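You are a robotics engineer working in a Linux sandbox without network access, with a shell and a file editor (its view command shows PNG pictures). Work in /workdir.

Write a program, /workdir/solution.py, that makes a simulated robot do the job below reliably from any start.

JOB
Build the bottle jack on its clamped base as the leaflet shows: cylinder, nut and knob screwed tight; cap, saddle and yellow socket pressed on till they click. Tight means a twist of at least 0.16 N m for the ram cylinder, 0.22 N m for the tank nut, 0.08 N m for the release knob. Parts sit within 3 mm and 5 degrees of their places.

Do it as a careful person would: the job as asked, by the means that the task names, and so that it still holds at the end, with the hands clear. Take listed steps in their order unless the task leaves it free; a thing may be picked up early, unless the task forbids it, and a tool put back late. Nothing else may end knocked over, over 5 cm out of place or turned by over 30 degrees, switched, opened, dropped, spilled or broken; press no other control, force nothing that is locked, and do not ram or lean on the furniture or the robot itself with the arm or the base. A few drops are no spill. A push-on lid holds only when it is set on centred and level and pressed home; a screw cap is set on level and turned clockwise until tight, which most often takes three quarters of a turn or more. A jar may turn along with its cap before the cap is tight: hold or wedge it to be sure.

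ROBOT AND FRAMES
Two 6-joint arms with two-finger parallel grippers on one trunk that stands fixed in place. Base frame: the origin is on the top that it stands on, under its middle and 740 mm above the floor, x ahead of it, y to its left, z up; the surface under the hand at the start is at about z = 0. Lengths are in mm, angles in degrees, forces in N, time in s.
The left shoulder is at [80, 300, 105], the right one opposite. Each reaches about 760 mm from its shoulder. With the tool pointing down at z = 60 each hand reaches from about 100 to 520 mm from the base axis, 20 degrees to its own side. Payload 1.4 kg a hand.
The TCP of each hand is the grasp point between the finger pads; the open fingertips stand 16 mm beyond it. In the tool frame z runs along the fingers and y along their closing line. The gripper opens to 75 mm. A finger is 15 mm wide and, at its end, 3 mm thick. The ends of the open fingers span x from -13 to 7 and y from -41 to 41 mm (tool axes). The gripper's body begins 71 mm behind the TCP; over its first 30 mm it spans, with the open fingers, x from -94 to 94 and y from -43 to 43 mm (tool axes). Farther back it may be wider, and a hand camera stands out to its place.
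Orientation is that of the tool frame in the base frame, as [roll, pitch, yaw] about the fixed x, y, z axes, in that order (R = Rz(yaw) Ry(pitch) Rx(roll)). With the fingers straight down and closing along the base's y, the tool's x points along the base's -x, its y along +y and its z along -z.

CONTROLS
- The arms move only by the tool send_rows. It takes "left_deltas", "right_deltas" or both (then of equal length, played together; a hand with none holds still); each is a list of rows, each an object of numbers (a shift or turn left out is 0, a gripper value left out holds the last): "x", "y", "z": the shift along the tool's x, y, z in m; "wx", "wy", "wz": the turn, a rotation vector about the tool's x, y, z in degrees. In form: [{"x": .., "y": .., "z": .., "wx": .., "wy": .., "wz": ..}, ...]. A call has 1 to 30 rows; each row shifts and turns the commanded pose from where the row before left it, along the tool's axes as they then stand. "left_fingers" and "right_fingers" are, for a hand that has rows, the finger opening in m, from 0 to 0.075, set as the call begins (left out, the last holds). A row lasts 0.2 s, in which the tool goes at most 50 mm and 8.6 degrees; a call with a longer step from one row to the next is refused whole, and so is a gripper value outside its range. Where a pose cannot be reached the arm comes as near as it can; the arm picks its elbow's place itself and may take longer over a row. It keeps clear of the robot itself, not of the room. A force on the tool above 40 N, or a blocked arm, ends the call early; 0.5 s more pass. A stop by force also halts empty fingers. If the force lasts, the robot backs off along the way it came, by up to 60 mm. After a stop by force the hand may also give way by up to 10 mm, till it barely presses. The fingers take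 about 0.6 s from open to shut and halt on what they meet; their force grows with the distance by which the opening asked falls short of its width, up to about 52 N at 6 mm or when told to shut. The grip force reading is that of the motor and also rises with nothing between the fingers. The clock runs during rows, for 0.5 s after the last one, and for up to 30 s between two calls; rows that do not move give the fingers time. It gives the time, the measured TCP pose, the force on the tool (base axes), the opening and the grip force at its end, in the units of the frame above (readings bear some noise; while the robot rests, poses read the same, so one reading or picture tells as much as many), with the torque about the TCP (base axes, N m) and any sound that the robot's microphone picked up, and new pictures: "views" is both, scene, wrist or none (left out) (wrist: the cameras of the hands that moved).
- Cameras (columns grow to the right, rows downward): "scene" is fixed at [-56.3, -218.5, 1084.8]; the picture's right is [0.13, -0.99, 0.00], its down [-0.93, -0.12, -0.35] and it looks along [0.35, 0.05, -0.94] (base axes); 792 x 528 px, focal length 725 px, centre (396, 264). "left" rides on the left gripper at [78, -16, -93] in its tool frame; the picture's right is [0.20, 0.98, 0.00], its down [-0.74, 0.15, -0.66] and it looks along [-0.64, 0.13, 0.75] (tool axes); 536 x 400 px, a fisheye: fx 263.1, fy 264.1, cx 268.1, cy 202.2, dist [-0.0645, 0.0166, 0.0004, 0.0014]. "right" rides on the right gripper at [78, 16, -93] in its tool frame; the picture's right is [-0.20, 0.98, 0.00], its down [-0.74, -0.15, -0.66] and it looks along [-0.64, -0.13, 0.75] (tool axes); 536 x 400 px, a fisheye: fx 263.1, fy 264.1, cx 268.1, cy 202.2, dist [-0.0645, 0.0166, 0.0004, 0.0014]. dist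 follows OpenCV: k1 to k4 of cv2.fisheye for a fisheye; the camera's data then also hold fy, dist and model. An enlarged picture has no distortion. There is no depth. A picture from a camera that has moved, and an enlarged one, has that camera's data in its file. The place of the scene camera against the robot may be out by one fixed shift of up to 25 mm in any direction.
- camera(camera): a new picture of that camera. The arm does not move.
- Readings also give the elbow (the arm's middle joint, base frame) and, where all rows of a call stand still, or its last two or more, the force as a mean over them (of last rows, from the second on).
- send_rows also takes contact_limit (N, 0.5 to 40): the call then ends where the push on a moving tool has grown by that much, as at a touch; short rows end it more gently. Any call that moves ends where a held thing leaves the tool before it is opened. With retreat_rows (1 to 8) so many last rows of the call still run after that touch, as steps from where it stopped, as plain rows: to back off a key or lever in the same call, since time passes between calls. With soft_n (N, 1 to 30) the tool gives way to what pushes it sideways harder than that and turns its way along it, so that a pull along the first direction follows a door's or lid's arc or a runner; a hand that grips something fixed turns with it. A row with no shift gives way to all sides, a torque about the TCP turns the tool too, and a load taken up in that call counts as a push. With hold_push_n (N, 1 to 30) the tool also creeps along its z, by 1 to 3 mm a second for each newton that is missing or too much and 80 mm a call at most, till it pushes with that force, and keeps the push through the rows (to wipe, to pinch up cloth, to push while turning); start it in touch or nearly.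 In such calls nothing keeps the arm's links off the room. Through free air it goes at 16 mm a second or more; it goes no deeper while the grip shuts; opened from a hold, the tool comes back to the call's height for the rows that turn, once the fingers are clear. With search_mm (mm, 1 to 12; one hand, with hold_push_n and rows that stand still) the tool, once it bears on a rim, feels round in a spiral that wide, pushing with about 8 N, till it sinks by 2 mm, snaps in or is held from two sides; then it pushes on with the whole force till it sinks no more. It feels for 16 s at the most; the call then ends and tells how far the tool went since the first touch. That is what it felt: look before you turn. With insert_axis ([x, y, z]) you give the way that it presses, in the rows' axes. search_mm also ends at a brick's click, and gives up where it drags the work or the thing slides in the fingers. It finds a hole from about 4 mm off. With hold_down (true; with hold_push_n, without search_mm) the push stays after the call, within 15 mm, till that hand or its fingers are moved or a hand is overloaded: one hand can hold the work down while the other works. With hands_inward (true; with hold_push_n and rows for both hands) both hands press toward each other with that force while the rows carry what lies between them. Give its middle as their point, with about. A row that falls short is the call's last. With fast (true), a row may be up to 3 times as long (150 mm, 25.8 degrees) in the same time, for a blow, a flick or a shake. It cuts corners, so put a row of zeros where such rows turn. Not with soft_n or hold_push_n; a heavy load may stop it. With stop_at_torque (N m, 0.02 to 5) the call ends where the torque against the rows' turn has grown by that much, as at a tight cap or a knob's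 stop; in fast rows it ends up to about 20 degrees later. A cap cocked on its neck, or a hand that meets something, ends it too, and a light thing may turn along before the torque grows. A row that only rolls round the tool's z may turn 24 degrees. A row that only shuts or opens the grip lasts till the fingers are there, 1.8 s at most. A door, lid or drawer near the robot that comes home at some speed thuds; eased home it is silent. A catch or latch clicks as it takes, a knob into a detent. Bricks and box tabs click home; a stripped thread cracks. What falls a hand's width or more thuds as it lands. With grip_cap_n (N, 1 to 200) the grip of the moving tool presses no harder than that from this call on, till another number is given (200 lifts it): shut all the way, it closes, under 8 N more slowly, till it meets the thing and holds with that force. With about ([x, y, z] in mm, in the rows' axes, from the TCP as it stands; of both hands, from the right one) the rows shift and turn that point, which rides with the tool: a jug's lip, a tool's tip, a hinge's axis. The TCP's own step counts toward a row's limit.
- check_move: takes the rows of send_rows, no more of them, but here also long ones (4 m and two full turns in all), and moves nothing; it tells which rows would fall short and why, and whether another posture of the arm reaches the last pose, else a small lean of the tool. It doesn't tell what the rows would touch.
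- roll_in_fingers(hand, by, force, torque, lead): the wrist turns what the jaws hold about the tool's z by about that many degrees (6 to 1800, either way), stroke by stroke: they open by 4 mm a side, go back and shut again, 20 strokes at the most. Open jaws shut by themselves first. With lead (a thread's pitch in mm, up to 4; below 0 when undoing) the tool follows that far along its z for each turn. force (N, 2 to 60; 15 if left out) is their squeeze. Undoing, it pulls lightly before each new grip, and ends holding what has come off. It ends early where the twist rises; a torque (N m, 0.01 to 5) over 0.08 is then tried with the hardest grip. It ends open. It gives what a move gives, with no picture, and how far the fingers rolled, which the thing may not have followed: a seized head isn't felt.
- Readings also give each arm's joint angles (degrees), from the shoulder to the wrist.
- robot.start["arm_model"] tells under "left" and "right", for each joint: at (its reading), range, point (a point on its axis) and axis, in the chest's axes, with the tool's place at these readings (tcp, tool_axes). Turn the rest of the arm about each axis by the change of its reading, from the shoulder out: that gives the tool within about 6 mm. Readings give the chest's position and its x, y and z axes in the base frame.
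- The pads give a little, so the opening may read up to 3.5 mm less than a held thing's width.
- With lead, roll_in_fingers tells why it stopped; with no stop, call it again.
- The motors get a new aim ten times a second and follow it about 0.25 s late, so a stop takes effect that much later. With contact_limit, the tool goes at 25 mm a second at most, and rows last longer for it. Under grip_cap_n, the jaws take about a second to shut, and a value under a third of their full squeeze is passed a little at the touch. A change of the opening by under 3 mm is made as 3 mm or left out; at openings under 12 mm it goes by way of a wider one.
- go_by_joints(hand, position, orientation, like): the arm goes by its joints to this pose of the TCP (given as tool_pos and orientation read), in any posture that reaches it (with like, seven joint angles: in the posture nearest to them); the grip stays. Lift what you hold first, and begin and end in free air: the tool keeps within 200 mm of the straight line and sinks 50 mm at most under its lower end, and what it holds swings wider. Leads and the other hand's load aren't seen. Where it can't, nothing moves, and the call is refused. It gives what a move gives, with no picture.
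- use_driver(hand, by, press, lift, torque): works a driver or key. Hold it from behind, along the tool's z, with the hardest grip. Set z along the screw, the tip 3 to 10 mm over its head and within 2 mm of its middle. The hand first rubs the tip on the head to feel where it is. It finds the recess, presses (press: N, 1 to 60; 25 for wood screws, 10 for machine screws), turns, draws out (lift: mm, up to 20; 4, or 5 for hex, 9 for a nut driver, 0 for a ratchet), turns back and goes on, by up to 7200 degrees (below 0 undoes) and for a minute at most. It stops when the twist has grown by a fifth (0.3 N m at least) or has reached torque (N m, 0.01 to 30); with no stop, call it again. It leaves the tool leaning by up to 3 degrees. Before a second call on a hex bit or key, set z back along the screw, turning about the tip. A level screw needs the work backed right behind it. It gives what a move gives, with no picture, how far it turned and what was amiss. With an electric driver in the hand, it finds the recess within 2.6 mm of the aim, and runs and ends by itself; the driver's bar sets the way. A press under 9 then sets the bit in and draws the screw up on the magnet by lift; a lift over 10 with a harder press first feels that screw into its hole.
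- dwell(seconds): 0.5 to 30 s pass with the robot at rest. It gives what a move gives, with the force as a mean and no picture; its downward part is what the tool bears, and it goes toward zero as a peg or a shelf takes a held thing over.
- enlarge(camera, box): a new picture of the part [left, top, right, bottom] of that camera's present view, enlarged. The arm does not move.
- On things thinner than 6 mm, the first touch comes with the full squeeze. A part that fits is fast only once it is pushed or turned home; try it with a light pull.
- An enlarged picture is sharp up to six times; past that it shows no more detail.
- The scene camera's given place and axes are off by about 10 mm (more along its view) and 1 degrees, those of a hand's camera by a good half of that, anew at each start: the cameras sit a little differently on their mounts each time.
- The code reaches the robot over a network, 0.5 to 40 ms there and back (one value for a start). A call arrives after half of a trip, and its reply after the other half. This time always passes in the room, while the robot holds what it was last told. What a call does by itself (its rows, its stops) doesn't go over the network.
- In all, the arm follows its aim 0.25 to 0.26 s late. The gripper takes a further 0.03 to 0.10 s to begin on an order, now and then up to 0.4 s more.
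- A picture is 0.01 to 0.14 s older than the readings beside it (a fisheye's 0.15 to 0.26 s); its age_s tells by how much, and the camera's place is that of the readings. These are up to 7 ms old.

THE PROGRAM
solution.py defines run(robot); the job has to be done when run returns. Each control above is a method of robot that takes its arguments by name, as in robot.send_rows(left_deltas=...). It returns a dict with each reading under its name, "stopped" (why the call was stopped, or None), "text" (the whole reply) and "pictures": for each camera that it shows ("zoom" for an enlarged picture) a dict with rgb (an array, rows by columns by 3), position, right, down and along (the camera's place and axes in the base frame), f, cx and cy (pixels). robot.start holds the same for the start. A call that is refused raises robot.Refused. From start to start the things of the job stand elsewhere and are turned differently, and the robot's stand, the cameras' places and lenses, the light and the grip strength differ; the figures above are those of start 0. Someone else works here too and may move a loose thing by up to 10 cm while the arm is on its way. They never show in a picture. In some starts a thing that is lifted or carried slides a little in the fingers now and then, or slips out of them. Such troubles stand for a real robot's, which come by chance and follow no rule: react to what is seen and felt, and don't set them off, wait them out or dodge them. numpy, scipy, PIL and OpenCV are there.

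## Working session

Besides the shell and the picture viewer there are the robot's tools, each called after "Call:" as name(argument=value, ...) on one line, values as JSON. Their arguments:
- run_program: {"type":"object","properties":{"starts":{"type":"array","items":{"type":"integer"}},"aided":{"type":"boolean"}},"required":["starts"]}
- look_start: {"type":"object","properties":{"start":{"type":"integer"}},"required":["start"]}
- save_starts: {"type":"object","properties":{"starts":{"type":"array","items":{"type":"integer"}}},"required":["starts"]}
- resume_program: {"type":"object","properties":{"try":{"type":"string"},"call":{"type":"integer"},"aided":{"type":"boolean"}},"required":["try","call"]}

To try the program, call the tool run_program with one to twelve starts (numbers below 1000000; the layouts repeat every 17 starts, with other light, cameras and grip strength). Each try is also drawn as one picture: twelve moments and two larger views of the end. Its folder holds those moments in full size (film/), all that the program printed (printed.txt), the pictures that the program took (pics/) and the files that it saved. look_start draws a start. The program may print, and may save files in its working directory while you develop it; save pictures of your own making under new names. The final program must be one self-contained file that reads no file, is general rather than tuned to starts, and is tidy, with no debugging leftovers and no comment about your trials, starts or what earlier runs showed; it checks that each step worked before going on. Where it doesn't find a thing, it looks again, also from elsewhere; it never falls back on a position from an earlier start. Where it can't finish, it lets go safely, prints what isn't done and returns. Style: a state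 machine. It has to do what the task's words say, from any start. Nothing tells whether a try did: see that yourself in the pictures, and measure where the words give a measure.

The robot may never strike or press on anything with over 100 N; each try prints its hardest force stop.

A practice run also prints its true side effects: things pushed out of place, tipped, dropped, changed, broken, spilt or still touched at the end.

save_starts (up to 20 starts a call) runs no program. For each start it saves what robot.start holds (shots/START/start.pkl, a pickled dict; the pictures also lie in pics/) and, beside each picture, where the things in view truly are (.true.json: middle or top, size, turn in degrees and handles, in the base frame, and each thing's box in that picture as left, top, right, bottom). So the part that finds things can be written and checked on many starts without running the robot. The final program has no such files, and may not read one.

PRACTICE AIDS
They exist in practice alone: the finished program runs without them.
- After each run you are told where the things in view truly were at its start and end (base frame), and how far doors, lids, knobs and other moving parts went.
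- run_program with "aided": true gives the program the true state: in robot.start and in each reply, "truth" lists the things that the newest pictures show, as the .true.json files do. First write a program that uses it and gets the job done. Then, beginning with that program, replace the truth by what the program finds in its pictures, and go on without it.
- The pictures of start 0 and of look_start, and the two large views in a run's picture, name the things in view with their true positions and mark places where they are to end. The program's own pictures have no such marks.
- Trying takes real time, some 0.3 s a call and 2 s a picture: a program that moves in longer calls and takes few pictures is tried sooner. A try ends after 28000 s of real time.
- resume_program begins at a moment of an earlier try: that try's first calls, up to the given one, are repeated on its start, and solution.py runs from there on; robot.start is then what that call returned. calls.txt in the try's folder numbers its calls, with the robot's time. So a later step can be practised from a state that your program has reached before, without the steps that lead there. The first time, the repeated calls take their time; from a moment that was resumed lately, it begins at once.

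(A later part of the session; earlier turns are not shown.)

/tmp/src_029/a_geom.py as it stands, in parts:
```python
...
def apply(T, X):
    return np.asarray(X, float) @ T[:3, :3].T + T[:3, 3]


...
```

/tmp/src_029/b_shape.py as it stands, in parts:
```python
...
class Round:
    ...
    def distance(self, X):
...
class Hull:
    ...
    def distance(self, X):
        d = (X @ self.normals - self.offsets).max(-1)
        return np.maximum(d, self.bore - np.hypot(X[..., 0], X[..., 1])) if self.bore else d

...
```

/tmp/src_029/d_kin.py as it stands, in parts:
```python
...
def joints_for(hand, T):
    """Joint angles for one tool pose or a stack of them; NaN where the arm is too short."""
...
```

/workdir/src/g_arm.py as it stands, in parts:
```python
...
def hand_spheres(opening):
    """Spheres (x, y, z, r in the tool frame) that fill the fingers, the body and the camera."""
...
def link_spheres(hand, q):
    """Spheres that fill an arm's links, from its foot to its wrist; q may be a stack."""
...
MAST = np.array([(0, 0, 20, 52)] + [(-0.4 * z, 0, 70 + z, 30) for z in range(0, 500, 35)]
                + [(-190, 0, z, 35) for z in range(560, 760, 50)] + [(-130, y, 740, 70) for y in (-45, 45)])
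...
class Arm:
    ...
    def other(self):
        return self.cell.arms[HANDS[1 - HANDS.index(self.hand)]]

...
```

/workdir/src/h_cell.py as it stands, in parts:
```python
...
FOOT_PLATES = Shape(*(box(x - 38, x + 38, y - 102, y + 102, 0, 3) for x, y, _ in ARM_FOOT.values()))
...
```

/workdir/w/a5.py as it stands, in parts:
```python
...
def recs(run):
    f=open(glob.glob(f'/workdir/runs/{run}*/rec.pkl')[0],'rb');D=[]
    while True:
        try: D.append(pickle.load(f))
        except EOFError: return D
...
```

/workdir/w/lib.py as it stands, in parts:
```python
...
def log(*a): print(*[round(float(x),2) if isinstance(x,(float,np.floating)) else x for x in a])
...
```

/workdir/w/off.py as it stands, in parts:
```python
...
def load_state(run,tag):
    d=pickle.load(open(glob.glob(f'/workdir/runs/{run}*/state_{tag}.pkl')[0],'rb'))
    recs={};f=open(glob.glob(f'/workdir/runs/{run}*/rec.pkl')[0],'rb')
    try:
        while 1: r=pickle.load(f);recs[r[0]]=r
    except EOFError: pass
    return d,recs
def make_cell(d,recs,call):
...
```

```bash
cd /workdir; w/lg 032_start148 59 135 | grep -v "examine\|wide\|found" | cut -c1-165 | head -110
```

```text
61 > r 16 113.7 [372.3 45.9 256.6] tilt [20.3 10.9] F [-0.6 -0.2 -1.] L [-0.6 -0.2 1.6] Tz -0.03 w 74.9 0.1
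63 STATE locate knob
65 > r 10 117.2 [319. 45.5 98.] tilt [-9.1 5.9] F [-1. 0.4 0.2] L [-0.1 -0.9 -0.1] Tz 0.01 w 74.9 0.0
66 locate knob right [(0.83, [365.0, -383.0, 33.0], 180), (0.54, [357.0, -395.0, -2.0], 0), (0.35, [348.0, -414.0, 3.0], 68), (0.33, [337.0, -406.0, 3.0], 68)]
67 > r 26 123.8 [296.2 38. 93.9] tilt [22.1 16.5] F [-0.4 0.3 0.7] L [0.5 0.4 -1.] Tz -0.02 w 74.9 0.0
68 locate knob right [(0.93, [364.0, -383.0, 33.0], 180), (0.9, [365.0, -383.0, -22.0], 1), (0.67, [373.0, -384.0, -23.0], 14), (0.65, [377.0, -388.0, -12.0], 39)]
69 > r 20 132.7 [323.5 38.6 96.6] tilt [9.3 -5.7] F [-1.6 1. -1.2] L [0.3 -1.3 1.4] Tz -0.01 w 74.9 0.1
70 locate knob right [(0.91, [364.0, -382.0, 33.0], 180), (0.88, [363.0, -383.0, -23.0], 1), (0.6, [378.0, -388.0, -14.0], 32), (0.56, [374.0, -392.0, -7.0], 33)]
71 > r 30 146.0 [416. 3.2 204.5] tilt [-3.4 15.1] F [1.8 -3.6 3.1] L [11.2 40.7 -133.9] Tz 0.09 w 74.9 0.1
72 > r 12 148.9 [375.1 17.4 73.6] tilt [-34.7 4.] F [-1.3 1.4 0.6] L [-0.2 0.2 -0.] Tz 0.07 w 74.9 0.1
73 locate knob right [(0.9, [364.0, -381.0, 33.0], 180), (0.84, [365.0, -382.0, -22.0], 2), (0.51, [356.0, -398.0, -14.0], 43), (0.35, [354.0, -364.0, 3.0], 68)]
73 STATE plan knob
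73 PLAN knob -1000.0 [] False
73 PLAN knob -1000.0 [] False
73 PLAN knob -1000.0 [] False
73 PLAN knob -1000.0 [] False
73 PLAN knob -1000.0 [] True
73 PLAN knob -22.65 [('right', 135, np.float64(18.0), [181.0, -216.0, 17.0], 100, 0), ('right', 70, np.float64(31.0), [115.0, -118.0, 3.0], 68, 0), ('right', 40, np.
73 PLAN knob -22.6 [('right', 135, np.float64(18.0), [181.0, -216.0, 17.0], 100, 0), ('right', 75, np.float64(29.0), [194.0, -206.0, 3.0], 68, 0), ('right', 40, np.f
73 PLAN knob -16.54 [('right', 135, np.float64(18.0), [164.0, -195.0, 17.0], 100, 0), ('right', 45, np.float64(36.0), [277.0, -112.0, 22.0], 0, np.int64(120))] True
73 STATE take knob
74 > r 3 cap=200 fingers=0.04 164.2 [375.1 17.4 73.] tilt [-34.8 4.] F [-1. 1.3 -0.1] L [-0.2 -0.1 0.6] Tz 0.0 w 40.0 0.0
75 > r 28 170.3 [329.9 8.7 39.6] tilt [-9.7 39.3] F [-0.2 -0.7 0.4] L [0.3 0.1 0.] Tz -0.03 w 40.0 0.1
76 sight right knob 0.53 0.86 0.99 [0.63 -2.82 0.49 -0.37 -0.14 0.04] 0.87
77 > r 5 172.0 [329.1 22.3 26.6] tilt [-9.7 39.7] F [-0.8 -0.5 1.6] L [0.7 0.4 -0.] Tz -0.02 w 40.0 0.0
78 sight right knob 0.52 0.83 0.93 [-0.57 0.69 -0.79 -0.14 0.12 -0.] 0.84
79 > r 7 174.0 [325.5 31.2 16.4] tilt [-9.6 39.2] F [-3.9 -1.5 3.1] L [1.1 0. -0.5] Tz 0.14 w 40.0 0.0
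80 > r 3 175.1 [325.5 31.8 16.3] tilt [-9.6 39.2] F [-6.6 0.1 5.7] L [2.6 0.2 -2.3] Tz 0.14 w 40.0 0.4
81 > r 3 176.2 [325.3 31.8 16.2] tilt [-9.5 39.2] F [-8.8 -0.8 8.] L [4.1 0.1 -3.9] Tz 0.05 w 40.0 0.1
82 > r 3 177.3 [324.8 31.9 16.6] tilt [-9.6 39.2] F [-0.3 -0.8 1.5] L [0.1 0.3 -0.4] Tz 0.02 w 40.0 0.0
83 > r 3 cap=35 fingers=0.0 179.0 [324.9 32.3 17.] tilt [-9.6 39.4] F [-0.3 0.2 1.] L [-0.2 0.7 -0.8] Tz -0.03 w 22.6 32.1
84 sight right knob 0.56 0.63 0.8 [6.29 1.82 -0.67 -0.13 1.18 0.22] 0.82
85 > r 3 180.2 [321.6 48.5 32.1] tilt [0.6 -1.1] F [-0.6 0.4 -0.6] L [0.9 -1.1 1.4] Tz 0.03 w 22.6 31.8
86 > r 6 181.9 [320.9 47.1 50.1] tilt [0.3 -1.8] F [0.5 -0.7 -2.6] L [2.2 -1.7 4.3] Tz 0.04 w 22.6 32.2
87 held knob 0.55 0.39 0.78 [-0.07 -0.28 -0.05 -0.09 0.52 -0.08] 0.63
87 STATE carry knob
88 > r 30 191.4 [59.3 -22. 166.9] tilt [22.4 44.7] F [1.2 0.1 2.8] L [-123.8 -60. -127.] Tz 0.02 w 22.6 31.6
89 > r 21 195.5 [118.8 -143.8 37.9] tilt [20.9 52.9] F [0.4 0. 0.3] L [-6.7 -10.5 -12.9] Tz 0.02 w 22.6 31.8 right hand out of reach, approached as far as the arm ca
90 > r 30 202.0 [265. 91.3 258.4] tilt [1.7 30.6] F [1.9 -1.3 1.] L [-53.4 -56.7 -198.7] Tz 0.06 w 22.6 32.1
91 > r 19 206.3 [321. 50.3 55.8] tilt [1.1 -1.] F [0.8 0. -0.5] L [-1.1 -0.5 -1.2] Tz -0.04 w 22.6 31.7
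91 SETBACK carry out of reach, approached as far as the arm can: row 18 (row 18: the arm would meet the robot's body; short by 9.0 mm and 2.0 degrees)
91 STATE recover knob
92 > r 0 seconds=1 207.8 [321. 50.2 55.8] tilt [1.1 -1.] F [-0.4 0.4 -0.4] L [-1.1 -0.6 -1.2] Tz -0.02 w 22.6 32.5
92 STATE carry knob
93 > r 30 216.1 [57.1 -102.3 137.9] tilt [21.1 21.2] F [1.6 0.6 0.8] L [-40.4 -63.5 -93.5] Tz 0.01 w 22.6 31.7
94 > r 19 219.8 [121.4 -153.6 35.6] tilt [21.3 52.2] F [1.4 -1.9 -0.4] L [2.5 -8.4 -9.5] Tz 0.04 w 22.6 32.4 right hand out of reach, approached as far as the arm ca
95 > r 30 226.3 [235. 75.4 206.2] tilt [0.3 9.9] F [1.3 0.3 0.7] L [-32.1 -82.2 -149.] Tz -0.09 w 22.6 32.3
96 > r 17 230.2 [322.5 48.7 56.9] tilt [1.1 -0.9] F [1.1 -1.3 -0.] L [0.4 1. -2.3] Tz 0.01 w 22.6 31.6
96 SETBACK carry out of reach, approached as far as the arm can: row 16 (row 16: the arm would meet the robot's body; short by 6.0 mm and 2.0 degrees)
96 STATE recover knob
97 > r 0 seconds=1 231.8 [322.5 48.6 56.9] tilt [1.1 -0.9] F [0.2 -0.4 -0.4] L [0.5 0.9 -2.3] Tz -0.03 w 22.6 32.2
97 STATE put_aside knob
97 SETBACK put_aside a pose is out of reach
97 STATE recover knob
98 > r 0 seconds=1 234.3 [322.5 48.6 56.8] tilt [1.1 -0.9] F [0.5 -0.5 -0.3] L [0.5 0.9 -2.2] Tz 0.01 w 22.6 32.2
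98 STATE carry knob
99 > r 30 242.2 [111.9 -18.7 357.2] tilt [17.9 7.5] F [0. -1.4 -2.6] L [-112.5 -14.7 -307.5] Tz 0.04 w 22.6 31.8
100 > r 30 248.9 [107. -156.3 39.8] tilt [20.8 52.2] F [0.9 -1.4 0.9] L [5.3 -22.4 -13.4] Tz 0.01 w 22.6 31.7
101 > r 6 249.7 [116.9 -154.7 34.3] tilt [20.4 52.6] F [-0.6 -2.2 -0.8] L [3.2 -12.6 -8.3] Tz -0.02 w 22.6 32.0 right hand out of reach, approached as far as the arm
102 > r 30 256.2 [86.1 -31.3 355.1] tilt [17.5 10.] F [-2.2 1.3 -3.6] L [70.7 -225.3 -302.5] Tz -0.03 w 22.6 31.4
103 > r 30 262.7 [322.1 50.3 61.1] tilt [1.2 -0.2] F [0.2 0.2 0.1] L [-1.4 0.6 -6.3] Tz 0.0 w 22.6 31.7
104 > r 3 263.8 [321.3 49.2 55.7] tilt [0.8 -1.] F [-0.1 -0.4 -0.3] L [-0. -0.3 -1.1] Tz 0.01 w 22.6 31.9
104 SETBACK carry out of reach, approached as far as the arm can: row 1 (row 1: the arm would meet the robot's body; short by 11.0 mm and 2.0 degrees)
104 STATE recover knob
105 > r 0 seconds=1 265.3 [321.3 49.2 55.7] tilt [0.8 -1.] F [-0.1 -0.1 -0.2] L [-0. -0.3 -1.1] Tz -0.03 w 22.6 31.4
105 STATE put_aside knob
106 > r 30 273.4 [353.4 78.5 400.6] tilt [22. 43.6] F [-3.2 -0.8 -4.7] L [-300.1 309. -331.9] Tz 0.07 w 22.6 32.3
107 > r 30 279.9 [60.1 -176.4 47.6] tilt [-27.5 -47.6] F [2.6 1.9 0.4] L [-23.9 -1.4 -7.7] Tz 0.01 w 22.6 32.1
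108 > r 7 281.9 [61.9 -199.7 36.7] tilt [-29.2 -48.] F [0.6 -0.7 0.] L [-2.3 -0.8 1.7] Tz 0.03 w 22.6 32.4
109 held knob 0.52 0.59 0.78 [-0.08 0.16 0.23 1.06 1.6 -0.29] 0.76
110 > r 4 283.4 [63.2 -204. 29.5] tilt [-29.5 -48.2] F [1. 0. 0.3] L [-0.5 -0.2 1.] Tz -0.01 w 22.6 32.6
111 > r 3 284.5 [62.7 -203.3 25.4] tilt [-29.4 -48.2] F [-0.4 -0.1 0.5] L [-0. -0.3 -0.2] Tz -0.01 w 22.6 32.3
112 > r 3 285.6 [62.4 -203.2 21.3] tilt [-29.4 -48.3] F [0. 0.3 0.2] L [0.1 -0.7 -0.3] Tz 0.0 w 22.6 32.4
113 > r 3 286.7 [62.2 -202.7 19.7] tilt [-29.3 -48.3] F [-1. 0.2 0.6] L [-0. -1.4 -0.4] Tz -0.04 w 22.6 32.6
114 > r 3 287.8 [62.5 -203. 17.2] tilt [-29.3 -48.3] F [-0.6 0.9 0.5] L [0.3 -1.8 0.6] Tz -0.02 w 22.6 32.3
115 > r 3 288.9 [63.3 -202.2 16.8] tilt [-29.3 -48.3] F [-0.1 1.1 -0.1] L [-0.2 -1.3 0.5] Tz -0.02 w 22.6 32.6
116 > r 3 290.1 [63.7 -201.5 15.5] tilt [-29.2 -48.3] F [1.8 0.1 -0.2] L [-0.7 -0.7 0.1] Tz 0.01 w 22.6 32.2
117 > r 3 291.2 [62.8 -202.9 15.] tilt [-29.3 -48.3] F [2. -0.7 1.5] L [-0.6 -0.8 -1.3] Tz 0.04 w 22.6 32.2
118 > r 3 292.3 [62.4 -202.8 14.8] tilt [-29.3 -48.3] F [1. -0.4 3.9] L [-0.5 -1.2 -3.9] Tz 0.02 w 22.6 32.2
119 > r 3 293.4 [62.3 -203.3 15.1] tilt [-29.4 -48.3] F [-0.3 -1.1 -0.] L [0.5 -0.1 -0.3] Tz 0.02 w 22.6 32.8
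120 > r 3 cap=200 fingers=0.034 294.7 [61.9 -203.1 14.5] tilt [-29.3 -48.3] F [0.4 -0.4 -0.2] L [0.3 -0.5 0.4] Tz -0.01 w 33.5 0.0
121 > r 6 296.5 [58.2 -209.6 47.3] tilt [-15.6 -25.8] F [-0.2 0.8 -1.] L [2. -0.8 0.7] Tz -0.03 w 33.5 0.1
121 STATE review knob
121 STATE locate knob
123 > r 19 301.2 [402.4 -151. 321.2] tilt [31. 22.7] F [0.9 0.6 -2.] L [-0.5 0.3 2.9] Tz -0.02 w 33.5 0.1
124 > l 30 307.7 [52.3 -196.7 92.8] tilt [6.3 -15.1] F [-0.4 5.2 -2.3] L [2. -0. -3.6] Tz -0.01 w 74.9 0.1
125 > l 2 308.6 [52.3 -196.7 93.] tilt [6.3 -15.1] F [-0.4 0.8 0.3] L [0.5 -0.2 -3.8] Tz -0.02 w 74.9 0.0
126 locate knob left [(1.02, [121.0, -133.0, 3.0], 68), (0.7, [123.0, -129.0, 13.0], 105), (0.43, [78.0, -125.0, 2.0], 68), (0.35, [75.0, -117.0, 2.0], 68)]
127 > l 30 316.2 [-524.9 -140.3 316.5] tilt [-28.8 22.4] F [0.7 -0.1 1.9] L [0.6 0.4 0.8] Tz -0.03 w 74.9 0.0
128 > l 2 317.1 [-524.9 -140.3 316.5] tilt [-28.8 22.4] F [0.3 -0. 0.9] L [0.6 0.4 0.8] Tz 0.0 w 74.9 0.1
129 > r 30 323.7 [67.3 -193.3 92.9] tilt [-12.8 -19.] F [1.3 0.7 1.7] L [-3.6 1.2 -2.5] Tz -0.01 w 33.5 0.1
130 > r 3 324.8 [65.6 -198. 91.7] tilt [-12.2 -19.4] F [1. -0.1 1.1] L [1.1 -0.5 -1.4] Tz 0.02 w 33.5 0.1
131 locate knob right [(1.0, [120.0, -131.0, 3.0], 68), (0.62, [107.0, -122.0, -11.0], 18), (0.6, [92.0, -114.0, -12.0], 23), (0.57, [92.0, -123.0, -15.0], 16)]
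131 STATE plan knob
131 PLAN knob -1000.0 [] False
131 PLAN knob -10.72 [('left', 70, np.float64(31.0), [194.0, -166.0, 3.0], 68, 0), ('right', 50, np.float64(34.0), [277.0, -112.0, 22.0], 0, np.int64(105))] False
132 > r 3 cap=200 fingers=0.04 334.5 [65.6 -198. 91.6] tilt [-12.2 -19.4] F [0.1 -0.2 0.] L [0.7 -0.3 -0.8] Tz 0.02 w 39.5 0.0
133 allowed? [93.67 4.45 38. -25.43 -3.53 59.12] right hand would fall short: row 19 (row 19: the arm would meet the robot's body; short by 13.0 mm and 4.0 degrees; 
133 PLAN knob -8.6 [('right', 55, np.float64(34.0), [277.0, -112.0, 22.0], 0, np.int64(75))] True
134 allowed? [93.67 4.45 38. -25.43 -3.53 59.12] right hand would fall short: row 19 (row 19: the arm would meet the robot's body; short by 13.0 mm and 4.0 degrees; 
134 PLAN knob -8.6 [('right', 55, np.float64(34.0), [277.0, -112.0, 22.0], 0, np.int64(75))] True
134 STATE take knob
135 > r 3 cap=200 fingers=0.04 336.4 [65.6 -198. 91.6] tilt [-12.2 -19.4] F [-0.1 -0.4 -0.2] L [0.7 -0.3 -0.8] Tz -0.03 w 39.5 0.0
```

```bash
cd /workdir/w; grep "allowed" ../runs/032_start148/log.txt | cut -c1-330 | head -4; cat > a21.py <<'E'
from off import *
for run in sorted(os.path.basename(r) for a in sys.argv[1:] for r in glob.glob(f'../runs/{a}*')):
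    try: d,recs=load_state(run,'knob')
    except Exception: continue
    for l in open(f'../runs/{run}/log.txt'):
        if ' > ' in l and 'would me' in l:
            k=int(l[1:].split('|')[0])
            r=recs[k];h=r[1];q=joints_for(h,r[3]);w=float(l.split(' w ')[1].split()[0]);sp=hand_spheres(w);c=make_cell(d,recs,k);o=c.arms[h].other()
            H=np.c_[apply(r[3],sp[:,:3]),sp[:,3]];own=link_spheres(h,q)[0]
            out=[]
            for nm,A,L in (('mast',np.vstack([H,own[4:]]),MAST),('own',H,own[:7]),('other',np.vstack([H,own[4:]]),link_spheres(o.hand,o.q)[0])):
                G=cdist(A[:,:3],L[:,:3])-L[:,3]-A[:,3:];i,j=np.unravel_index(G.argmin(),G.shape);out.append(f'{nm} {G.min():.0f} ({i},{j}) {A[i,:3].round()}')
            g=FOOT_PLATES.distance(H[:,:3],300)-H[:,3]
            print(run[1:3],run[-3:],k,h[0],l.split('meet the')[-1][:8],q.round(),*out,'plate',g.min().round(),g.argmin(),H[g.argmin(),:3].round())
E
python3 a21.py 029 030 031 032
```

```text
[133|375|66] allowed? [ 93.67   4.45  38.   -25.43  -3.53  59.12] right hand would fall short: row 19 (row 19: the arm would meet the robot's body; short by 13.0 mm and 4.0 degrees; no clear posture reaches the last pose from here; it does with the tool turned by [-
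[134|377|66] allowed? [ 93.67   4.45  38.   -25.43  -3.53  59.12] right hand would fall short: row 19 (row 19: the arm would meet the robot's body; short by 13.0 mm and 4.0 degrees; no clear posture reaches the last pose from here; it does with the tool turned by [-
[150|406|71] allowed? [ 94.04 -27.03  59.57 -46.04  -5.91  48.23] every row is in reach
[151|409|73] allowed? [112.05 -16.44  58.24 -45.95 -28.54  21.13] right hand would fall short: row 20 (row 20: the arm would meet the robot's body; short by 5.0 mm and 1.0 degrees; no clear posture reaches the last pose from here; it does with the tool turned by [-1
29 117 586 r  other a [ 80.  36. -19. -61.   4.  35.] mast 127 (69,6) [  91. -128.  319.] own 254 (61,6) [145. 166. 254.] other 6 (20,3) [ 95. 257. 176.] plate 74.0 0 [148. 252.  79.]
29 117 602 r  other a [ 73.  54. -40. -58.  35.  31.] mast 113 (69,4) [129. -76. 259.] own 263 (61,6) [221. 210. 207.] other 13 (10,1) [131. 296.  95.] plate 54.0 0 [131. 300.  59.]
29 117 620 r  other a [ 78.  24.  16. -99.   1. -72.] mast 110 (63,2) [ 31. 154. 121.] own 250 (61,6) [142. 102. 201.] other 14 (0,1) [118. 279. 121.] plate 60.0 21 [131. 242.  64.]
29 117 632 r  other a [ 79.  23.  16. -98.   1. -71.] mast 109 (63,2) [ 31. 153. 120.] own 250 (61,6) [141. 102. 203.] other 14 (0,1) [117. 278. 121.] plate 60.0 21 [132. 241.  65.]
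29 117 651 r  other a [ 73.  56. -41. -59.  35.  30.] mast 110 (69,4) [130. -72. 253.] own 265 (61,6) [221. 215. 196.] other 12 (13,1) [132. 298. 100.] plate 43.0 0 [133. 306.  48.]
29 117 662 r  other a [ 76.  47. -24. -65.   8. -57.] mast 114 (69,5) [112. -93. 284.] own 260 (61,6) [184. 193. 193.] other 11 (14,1) [133. 303. 107.] plate 56.0 38 [168. 232.  66.]
29 117 681 r  other a [ 73.  55. -41. -58.  35.  30.] mast 111 (69,4) [130. -73. 255.] own 264 (61,6) [222. 213. 201.] other 13 (13,1) [133. 296. 104.] plate 47.0 0 [133. 304.  52.]
29 117 693 r  other a [ 73.  55. -40. -58.  35.  31.] mast 112 (69,4) [129. -75. 257.] own 264 (61,6) [221. 211. 203.] other 13 (13,1) [131. 293. 106.] plate 49.0 0 [132. 301.  54.]
29 129 565 r  other a [ 80.  47. -31. -55.  -6.  -7.] mast 100 (69,5) [ 97. -89. 283.] own 256 (61,6) [147. 201. 218.] other 9 (18,1) [127. 276. 116.] plate 42.0 2 [140. 283.  48.]
29 129 577 r  other a [ 80.  48. -32. -54.  -6.  -6.] mast 99 (69,5) [ 97. -88. 283.] own 255 (61,6) [147. 202. 219.] other 9 (18,1) [126. 275. 117.] plate 42.0 0 [142. 285.  43.]
29 129 592 r  other a [ 79.  45. -28. -54.  -2.   7.] mast 108 (69,5) [ 98. -97. 292.] own 254 (61,6) [152. 191. 225.] other 15 (19,1) [125. 276. 133.] plate 44.0 0 [143. 267.  45.]
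29 133 271 l  other a [-81.  48. -31. -35.  -2.  -7.] mast 93 (63,0) [119. -83. 101.] own 200 (63,6) [119. -83. 101.] other 6 (41,1) [ 111. -256.  109.] plate 19.0 23 [ 119. -196.   21.]
29 133 286 l  robot's [-82.  49. -33. -32.   9.  22.] mast 74 (63,0) [  64. -107.   97.] own 200 (62,6) [ 91. -91.  98.] other 28 (41,1) [ 144. -261.  104.] plate 20.0 26 [ 121. -203.   24.]
30 202 1043 l  robot's [-28.  -5.  52. -22.  15. -27.] mast 206 (41,0) [171. 210.  49.] own 10 (38,1) [135. 268.  82.] other 393 (72,7) [182. 235. 306.] plate 24.0 21 [124. 308.  27.]
30 202 1049 r  other a [ 87.  14.  -5. -51.  -8.  37.] mast 123 (73,8) [ 77. -15. 389.] own 235 (62,5) [153.  31. 211.] other 22 (76,7) [ 86. 137. 372.] plate 148.0 0 [114. 157. 153.]
30 202 1099 l  robot's [ 57. -31.  61. -54. -35. -53.] mast 134 (69,7) [ -3. 205. 332.] own 50 (63,1) [ 90. 420.  61.] other 307 (69,7) [ -3. 205. 332.] plate 37.0 63 [ 90. 420.  61.]
30 206 74 l  other a [-80.  15. -38. -14. -11.  96.] mast 85 (62,10) [-17. -70. 427.] own 218 (61,6) [118. -23. 461.] other 12 (21,7) [  64. -177.  351.] plate 298.0 1 [  53. -116.  303.]
30 214 856 r  other a [ 89.  16. -31. -16. -17. -91.] mast 58 (63,8) [-39.  90. 328.] own 215 (61,6) [ 65.  48. 423.] other 14 (17,7) [ 64. 155. 341.] plate 233.0 21 [ 73. 113. 238.]
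30 214 862 r  other a [ 91.  14. -33. -15. -13. -90.] mast 38 (63,8) [-61.  73. 350.] own 215 (61,6) [ 50.  35. 438.] other 7 (11,7) [ 39. 158. 333.] plate 252.0 21 [ 44. 109. 257.]
30 214 869 l  other a [ 56. -23. -13.  -7.  -1.  -1.] mast 165 (69,8) [ 13. 230. 348.] own 98 (63,6) [116. 355. 353.] other 75 (70,14) [ 11. 228. 420.] plate 317.0 0 [153. 501. 322.]
30 214 1319 r  other a [ 71.  23. -45. -16.  32. -63.] mast 116 (63,9) [ 44.  38. 394.] own 200 (63,6) [ 44.  38. 394.] other 13 (0,7) [ 70. 182. 346.] plate 284.0 22 [ 91. 133. 289.]
31 126 188 l  robot's [-136.  -17.   58.  -31.   28.  -94.] mast 45 (62,3) [ 29.  72. 169.] own 36 (54,1) [ -6. 216.  78.] other 263 (62,7) [ 29.  72. 169.] plate 40.0 31 [ 45. 156.  47.]
31 128 94 r  other a [ 83.  17. -24. -29.   5. -98.] mast 93 (63,8) [-26. 121. 347.] own 226 (61,6) [104.  71. 391.] other 1 (62,7) [-19. 146. 365.] plate 220.0 22 [ 52. 156. 224.]
32 148 89 r  robot's [ 88. -16.  60. -34. -35.  63.] mast 55 (76,2) [ 69. -79. 149.] own 47 (49,1) [ 115. -196.   89.] other 263 (75,7) [ 68. -97. 191.] plate 30.0 20 [  93. -172.   47.]
32 148 94 r  robot's [ 88. -17.  59. -32. -31.  63.] mast 57 (76,2) [ 69. -80. 154.] own 42 (49,1) [ 109. -198.   91.] other 262 (75,7) [ 68. -98. 196.] plate 34.0 20 [  84. -174.   51.]
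32 148 101 r  robot's [ 88. -17.  59. -33. -31.  63.] mast 53 (76,2) [ 66. -78. 152.] own 45 (49,1) [ 108. -195.   89.] other 260 (75,7) [ 66. -96. 195.] plate 32.0 20 [  83. -171.   49.]
32 148 136 r  robot's [ 92.   4.  30. -18.  -2.  61.] mast 9 (41,1) [ 38. -31.  90.] own 112 (17,1) [  77. -119.  114.] other 145 (75,7) [ 49.  10. 234.] plate 64.0 0 [  93. -132.   49.]
32 148 161 r  robot's [ 93.   6.  35. -25.  -4.  59.] mast 1 (41,0) [ 38. -37.  60.] own 104 (17,1) [  76. -125.   86.] other 166 (75,7) [ 44.   5. 204.] plate 57.0 0 [  94. -139.   21.]
32 148 162 r  robot's [ 93.   6.  35. -25.  -4.  59.] mast 1 (41,0) [ 38. -37.  60.] own 104 (17,1) [  76. -125.   86.] other 166 (75,7) [ 44.   5. 204.] plate 57.0 0 [  94. -139.   21.]
```

```bash
cd /workdir; w/lg 032_start148 1033 1092 | cut -c1-140; w/lg 032_start148 1092 1213 | grep -v " > " | cut -c1-140;  w/lg 032_start148 1200 1212 | cut -c1-140
```

```text
1033 > r 3 cap=50 fingers=0.0 1851.0 [9.4 163.8 21.6] tilt [3.3 9.1] F [0.5 -0.3 0.7] L [-0.8 0.5 0.8] Tz 0.03 w 18.7 54.1
1034 sight right socket 0.75 0.78 0.77 [-0.51 -1.08 0.07 -2.84 0.93 -0.21] 0.94
1035 > r 3 1852.3 [6.2 153.6 -0.6] tilt [-2.1 1.] F [-1. -0.5 -1.2] L [0.5 0.4 1.7] Tz -0.01 w 18.7 54.3
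1036 > r 6 1854.0 [5.5 154.5 20.4] tilt [-2. 0.8] F [-4.3 -2.6 -2.3] L [-0.5 -0. 1.5] Tz 0.02 w 18.7 54.5
1037 held socket 0.8 0.77 0.82 [-0.44 -0.8 0.05 -1.07 0.52 0.07] 0.95
1037 STATE carry socket
1038 > r 22 1859.3 [92.8 3. 96.2] tilt [-3.8 0.3] F [2. 1.5 -0.1] L [1. 0.2 2.8] Tz -0.03 w 18.7 53.8
1039 held socket 0.81 0.73 0.83 [0.04 -0.14 -0.05 -0.32 -0.01 0.05] 0.93
1040 jack right 0.7 0.55 [0.36 -0.05 -0.23 -0.09 0.04 -0.01]
1041 > r 3 1860.7 [91.1 5.4 91.3] tilt [-0.2 -0.2] F [2.8 1.9 0.3] L [0.3 -0.4 3.1] Tz -0.02 w 18.7 54.2
1042 > r 3 1861.9 [91.6 4.7 89.3] tilt [-0.2 -0.3] F [1.9 1.2 0.5] L [0.4 -0.4 2.9] Tz -0.02 w 18.7 54.0
1043 held socket 0.81 0.77 0.83 [-0.06 -0.05 0.14 -0.28 -0.03 -0.] 0.96
1044 jack right 0.71 0.54 [0.46 -0.04 -0.22 -0.1 0.07 0.03]
1045 > r 3 1863.2 [92.2 4.9 89.5] tilt [-0.2 -0.1] F [-1.8 0. -1.5] L [0.2 0.3 1.6] Tz -0.03 w 18.7 54.0
1046 > r 3 1864.3 [91.8 5.4 88.9] tilt [-0.1 -0.2] F [0.6 0.2 0.] L [-0.4 0.5 0.8] Tz 0.0 w 18.7 54.4
1047 > r 3 1865.4 [92.2 4.8 86.9] tilt [-0.2 -0.1] F [1.2 0.8 0.7] L [0.1 0.2 1.6] Tz -0.02 w 18.7 53.7
1048 > r 3 1866.5 [92.3 4.7 86.] tilt [-0.2 -0.1] F [1.3 0.2 -0.2] L [0.2 0.9 1.2] Tz -0.01 w 18.7 54.0
1049 > r 3 1867.6 [92.3 4.6 86.] tilt [-0.2 -0.1] F [1. 0.1 -0.4] L [0.3 1.6 1.2] Tz -0.01 w 18.7 54.4
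1050 > r 3 1868.7 [91.9 5. 85.9] tilt [-0.1 -0.2] F [0.1 -0.1 -0.6] L [0.2 1.9 1.2] Tz -0.02 w 18.7 54.4
1051 > r 3 1869.8 [90.5 4.8 85.1] tilt [-0.1 -0.3] F [0.8 0.1 0.4] L [0.2 0.7 0.7] Tz 0.0 w 18.7 53.9
1052 > r 3 1871.0 [90.1 4.9 84.6] tilt [-0. -0.3] F [0.2 0.2 -0.6] L [-0.2 -0.2 1.2] Tz -0.01 w 18.7 54.0
1053 > r 3 1872.1 [90.7 4.3 84.] tilt [-0.1 -0.3] F [1. 1. 0.1] L [0. -0.7 1.8] Tz 0.01 w 18.7 54.0
1054 > r 3 1873.2 [91.2 4.8 84.] tilt [-0. -0.4] F [0.7 0.6 1.4] L [0. -1.1 0.5] Tz -0.03 w 18.7 54.1
1055 > r 3 1874.3 [92. 4.5 83.9] tilt [0.1 -0.4] F [1.8 1.4 1.9] L [0.3 -0.6 -0.7] Tz 0.01 w 18.7 53.7
1056 > r 3 1875.4 [91.7 4.5 83.8] tilt [0.2 -0.4] F [0.7 0.3 2.6] L [0.6 -0.5 -1.9] Tz -0.02 w 18.7 54.3
1057 > r 3 1876.5 [91.6 4.7 83.8] tilt [0.2 -0.4] F [0.8 0.5 2.8] L [0.7 -0.7 -3.2] Tz -0.01 w 18.7 53.9
1058 > r 3 1877.7 [91.4 4.9 83.6] tilt [0.3 -0.5] F [0.8 0.7 3.5] L [0.6 -0.7 -4.4] Tz -0.02 w 18.7 53.4
1058 entered [-0.21 0.09 9.54] [91.61 4.81 74.09]
1059 > r 3 1878.8 [91.1 4.8 83.5] tilt [0.5 -1.] F [0.8 0.4 5.8] L [0.8 -0.9 -7.6] Tz -0.06 w 18.7 53.8
1060 held socket 0.78 0.77 0.83 [0.01 -0.02 -0.04 -0.05 0.04 -0.01] 0.95
1060 stalled [-0.46 0.07 9.37] -0.0
1061 > r 27 1884.9 [91.5 3.9 83.9] tilt [0.2 -0.3] F [-0. 0.1 1.8] L [-0.8 -1.9 -4.6] Tz 0.04 w 18.7 54.3
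1062 > r 4 1886.2 [91.7 3.5 83.4] tilt [0.2 -0.1] F [0.1 0.5 -0.8] L [1.5 1. 1.5] Tz -0.01 w 18.7 54.3
1063 > r 3 1887.3 [92.2 3.5 82.5] tilt [0.1 -0.2] F [2. 0.4 1.7] L [1.4 1. -0.7] Tz -0.01 w 18.7 54.0
1064 > r 3 1888.4 [92.5 3.1 78.1] tilt [0. -0.1] F [0.8 0.3 0.4] L [1.9 0.6 0.9] Tz 0.04 w 18.7 54.4
1065 > r 3 1889.5 [92.4 3.1 76.3] tilt [0.1 -0.2] F [1.2 0.5 0.2] L [1.4 1.1 0.7] Tz 0.02 w 18.7 54.0
1066 > r 3 1890.6 [92.5 2.9 74.2] tilt [0.1 -0.2] F [0.6 0.2 0.1] L [1.6 0.6 0.8] Tz -0.01 w 18.7 54.3
1067 > r 3 1891.8 [92.5 3.3 73.7] tilt [0.1 -0.3] F [1.8 0.5 2.4] L [0.8 0.8 -0.8] Tz -0.01 w 18.7 53.9
1068 > r 3 1892.9 [92.5 3.4 73.7] tilt [0.2 -0.5] F [1.8 0.9 2.8] L [0.6 1.1 -2.8] Tz 0.0 w 18.7 54.2
1069 > r 3 1894.0 [92.5 3.4 73.6] tilt [0.2 -0.5] F [1.5 0.4 4.2] L [0.6 0.7 -4.7] Tz -0.01 w 18.7 53.7
1070 held socket 0.79 0.75 0.83 [0.06 0.01 -0.03 0.04 -0.03 0.01] 0.93
1070 stalled [0.87 -1.33 -0.54] -0.0
1070 STATE fasten socket
1071 > r 4 1895.4 [93.5 2.5 72.7] tilt [-0.3 0.3] F [-1.2 -0.8 3.3] L [-3.1 -3. -9.9] Tz -0.02 w 18.7 54.0
1072 > r 3 1896.5 [93.6 2.6 72.3] tilt [-0.3 0.2] F [2. 0.9 9.4] L [-5.2 -4.4 -14.1] Tz -0.01 w 18.7 53.9
1073 > r 3 1897.6 [93.8 2.2 72.3] tilt [-0.3 0.2] F [0.9 0.5 10.3] L [-6.9 -6.2 -18.3] Tz 0.05 w 18.7 54.6
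1074 > r 3 1898.8 [93.9 2.1 72.1] tilt [-0.4 0.3] F [-0.6 -0.8 11.8] L [-9.1 -7.4 -21.8] Tz -0.02 w 18.7 54.1
1075 > r 3 1899.8 [94. 2. 71.9] tilt [-0.4 0.3] F [0.3 -0.3 13.7] L [-11.2 -9.1 -25.4] Tz 0.01 w 18.7 54.9
1076 > r 3 1901.0 [94.3 2.2 71.5] tilt [-0.5 0.3] F [-0.1 -0.4 15.3] L [-13.6 -10.7 -28.8] Tz 0.01 w 18.7 54.1
1077 > r 3 1902.1 [94.2 1.9 71.2] tilt [-0.5 0.4] F [-1.6 -1. 16.8] L [-15.9 -12.3 -32.4] Tz 0.0 w 18.7 54.1
1078 > r 3 1903.2 [94.5 1.9 71.1] tilt [-0.5 0.4] F [-0.2 0. 20.2] L [-18.1 -14.1 -36.] Tz -0.03 w 18.7 53.8
1079 > r 3 1904.3 [94.7 1.8 70.9] tilt [-0.5 0.3] F [0.4 -0.3 22.] L [-20.1 -16.1 -39.3] Tz 0.03 w 18.7 53.6
1080 > r 3 1905.4 [94.9 1.7 70.3] tilt [-0.6 0.4] F [-1. -0.7 23.2] L [-22.3 -18.2 -42.1] Tz -0.01 w 18.7 53.8
1081 > r 3 1906.5 [95.4 -0.1 68.1] tilt [-0.7 0.8] F [-0.2 -0.7 23.8] L [-23.4 -19.2 -43.7] Tz 0.01 w 18.7 54.0
1082 > r 4 1907.8 [95.8 -0.2 66.1] tilt [-0.8 0.8] F [0.9 0.2 27.5] L [-26.2 -20.8 -47.] Tz -0.01 w 18.7 53.7
1083 > r 4 1909.2 [95.8 -0.3 65.7] tilt [-0.9 0.9] F [-1.1 -1.2 29.1] L [-29. -22.9 -51.6] Tz 0.0 w 18.7 54.6
1084 > r 3 1910.3 [96.1 -0.1 65.6] tilt [-0.9 0.7] F [0.2 -0.4 32.4] L [-31.9 -24.6 -54.9] Tz 0.02 w 18.7 53.7
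1084 SETBACK fasten the socket does not click
1084 STATE recover socket
1085 > r 0 seconds=1 1911.8 [96.1 -0.1 65.6] tilt [-0.9 0.7] F [0. -0.4 32.5] L [-31.9 -24.5 -54.9] Tz -0.03 w 18.7 54.1
1086 > r 14 1915.1 [93.5 2.4 72.8] tilt [0.1 -0.7] F [0.1 -0.6 4.1] L [-1.6 -1.9 -6.8] Tz 0.0 w 18.7 54.3
1087 > r 3 1916.2 [94.7 1.7 72.8] tilt [-0.5 0.1] F [-1.8 -1.6 3.5] L [-3.3 -3.3 -8.1] Tz -0.01 w 18.7 54.4
1088 > r 3 1917.3 [96. 0.2 73.5] tilt [-1.1 1.1] F [-2.5 -1. 0.] L [-3.7 -3.4 -3.8] Tz 0.01 w 18.7 53.8
1089 > r 4 1918.7 [97. -3.2 80.2] tilt [-1.5 2.3] F [-2.4 -0.6 -2.8] L [-1. -2.6 0.2] Tz 0.0 w 18.7 54.2
1090 > r 4 1920.0 [97.3 -2.6 87.1] tilt [-1.4 1.7] F [-0.1 0.2 -1.6] L [1. -1.1 3.3] Tz -0.03 w 18.7 54.1
1091 > r 4 1921.3 [97.3 0.7 96.7] tilt [-1.3 0.5] F [-1. -0.2 -2.3] L [0.6 -0.6 2.6] Tz 0.01 w 18.7 54.1
1092 held socket 0.79 0.74 0.83 [-0.11 -0.01 0.2 -0.05 0.37 0.04] 0.93
1092 STATE carry socket
1092 held socket 0.79 0.74 0.83 [-0.11 -0.01 0.2 -0.05 0.37 0.04] 0.93
1092 STATE carry socket
1094 held socket 0.8 0.72 0.83 [0.03 -0.05 -0.09 -0.04 0.02 -0.01] 0.91
1095 jack right 0.7 0.55 [-0.25 0.15 0.02 -0.11 0.03 -0.]
1098 held socket 0.82 0.76 0.83 [-0.08 -0.02 0.16 -0.17 -0.02 -0.01] 0.96
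1099 jack right 0.71 0.53 [0.13 0.26 0.12 -0.1 0.03 0.09]
1107 entered [0.86 -0.79 6.98] [92.03 5.06 74.02]
1116 held socket 0.8 0.75 0.83 [0.07 0. -0.07 0.04 0.02 0.02] 0.92
1116 stalled [0.64 -1.47 -0.7] -0.0
1116 STATE fasten socket
1130 SETBACK fasten the socket does not click
1130 STATE recover socket
1138 held socket 0.8 0.71 0.83 [-0.12 0.03 0.25 0.03 0.45 0.04] 0.92
1138 STATE put_aside socket
1141 held socket 0.79 0.64 0.83 [0.01 -0.09 0.07 -0.07 -0.07 0.02] 0.8
1151 STATE review socket
1153 jack right 0.76 0.64 [-0.47 0. 0.45 0.02 0. 0.05]
1154 sight right plunger 0.7 0.26 0.61 [-0.36 -0.34 0.11 -0.91 0.4 0.02] 0.47
1154 CHECK plunger [-0.36 -0.34 0.11 -0.91 0.4 0.02]
1154 STATE locate socket
1158 examine left socket [138.38 -82.33 -1.96] [(0.67, 0.95, 1.0, 0), (0.62, 0.81, 1.0, 0)]
1158 locate socket left [(1.25, [138.0, -81.0, 0.0], 0), (1.13, [138.0, -81.0, 0.0], 0)]
1161 examine right socket [138.46 -81.59 -0.19] [(0.68, 0.95, 1.0, 0), (0.57, 0.82, 1.0, 0), (0.24, 0.69, 1.0, 90)]
1161 locate socket right [(1.24, [139.0, -82.0, 0.0], 0), (1.09, [138.0, -82.0, 0.0], 0), (0.49, [152.0, -72.0, 10.0], 90)]
1161 STATE plan socket
1161 PLAN socket -2.38 [('right', 10, np.float64(22.0), [322.0, -153.0, 74.0], 0, 0)] False
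1161 STATE take socket
1164 sight right socket 0.58 0.93 1.0 [-0.2 1.54 -0.41 -0.16 0.27 0.29] 0.96
1166 sight right socket 0.71 0.92 1.0 [-0.01 0.1 -0.37 -0.12 0.43 -0.02] 0.95
1172 sight right socket 0.74 0.67 0.73 [-0.25 0.34 0.31 0.11 0.6 0.08] 0.79
1175 held socket 0.76 0.66 0.73 [0.03 -0.33 0.15 -0.09 -0.01 -0.08] 0.78
1175 STATE carry socket
1178 held socket 0.78 0.72 0.73 [0.06 -0.06 -0.06 -0.13 -0.04 -0.] 0.89
1179 jack right 0.71 0.56 [0.06 -0.23 -0.21 -0.09 0.04 -0.05]
1182 held socket 0.8 0.74 0.73 [0.05 0.02 0. 0.06 -0.03 0.] 0.91
1183 jack right 0.69 0.53 [-0.51 -0.03 0.55 -0.1 -0.01 -0.04]
1202 entered [-0.04 0.19 6.75] [92.48 5.18 73.71]
1204 held socket 0.78 0.75 0.73 [0.04 0.04 -0.01 0.14 -0. 0.01] 0.92
1204 stalled [-0.14 0.4 6.34] -0.0
1204 STATE fasten socket
1213 STATE check socket
1200 > r 3 2063.9 [92.6 5.5 81.6] tilt [0.1 -0.2] F [1.6 1.2 2.5] L [-1.5 -1.1 -2.5] Tz 0.02 w 18.7 54.0
1201 > r 3 2065.0 [92.4 5.4 80.7] tilt [0.2 -0.2] F [1.8 1. 2.7] L [-1.7 -1.3 -2.9] Tz -0.03 w 18.7 54.2
1202 > r 3 2066.1 [92.4 5.4 80.5] tilt [0.3 -0.4] F [2.8 1.2 3.7] L [-1.6 -1.6 -4.] Tz 0.02 w 18.7 53.9
1202 entered [-0.04 0.19 6.75] [92.48 5.18 73.71]
1203 > r 3 2067.2 [92.4 5.5 80.1] tilt [0.3 -0.4] F [1.8 1. 4.5] L [-1.5 -1.1 -5.9] Tz -0.03 w 18.7 53.7
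1204 held socket 0.78 0.75 0.73 [0.04 0.04 -0.01 0.14 -0. 0.01] 0.92
1204 stalled [-0.14 0.4 6.34] -0.0
1204 STATE fasten socket
1205 > r 3 2068.5 [92.5 5.4 79.] tilt [0.3 -0.1] F [-2.2 -1.1 2.8] L [-4. -2.9 -9.3] Tz -0.01 w 18.7 54.3
1206 > r 3 2069.6 [92.7 5.4 78.] tilt [0.2 -0.] F [-0.3 0.4 6.4] L [-5.7 -3.4 -12.9] Tz -0.01 w 18.7 54.2
1207 > r 3 2070.7 [92.5 5.3 77.3] tilt [0.1 0.1] F [1. 0.2 9.4] L [-7.2 -4.9 -16.9] Tz 0.0 w 18.7 54.1
1208 > r 3 2071.8 [92.5 5.2 76.6] tilt [0. 0.3] F [-0.2 -0.3 9.8] L [-8.9 -5.8 -20.3] Tz 0.02 w 18.7 53.8
1209 > r 3 2073.0 [92.6 5.1 76.2] tilt [0. 0.3] F [0.3 0.4 12.1] L [-10.5 -6.9 -24.2] Tz -0.01 w 18.7 54.1
1210 > r 3 2074.1 [92.4 4.5 72.] tilt [-0.2 0.5] F [0.7 -0.4 13.6] L [-11.6 -8.5 -23.9] Tz 0.02 w 18.7 54.2 heard: snap
1211 > r 7 2076.0 [91.8 4.8 73.2] tilt [0. 0.4] F [-1.8 -0.9 -0.9] L [-0.5 -0. -1.2] Tz 0.03 w 18.7 54.5
1212 > r 3 cap=200 fingers=0.029 2077.3 [91.8 4.7 72.6] tilt [0. 0.4] F [1.1 0.7 0.6] L [-0.6 0.4 -0.6] Tz -0.02 w 28.6 0.1
```

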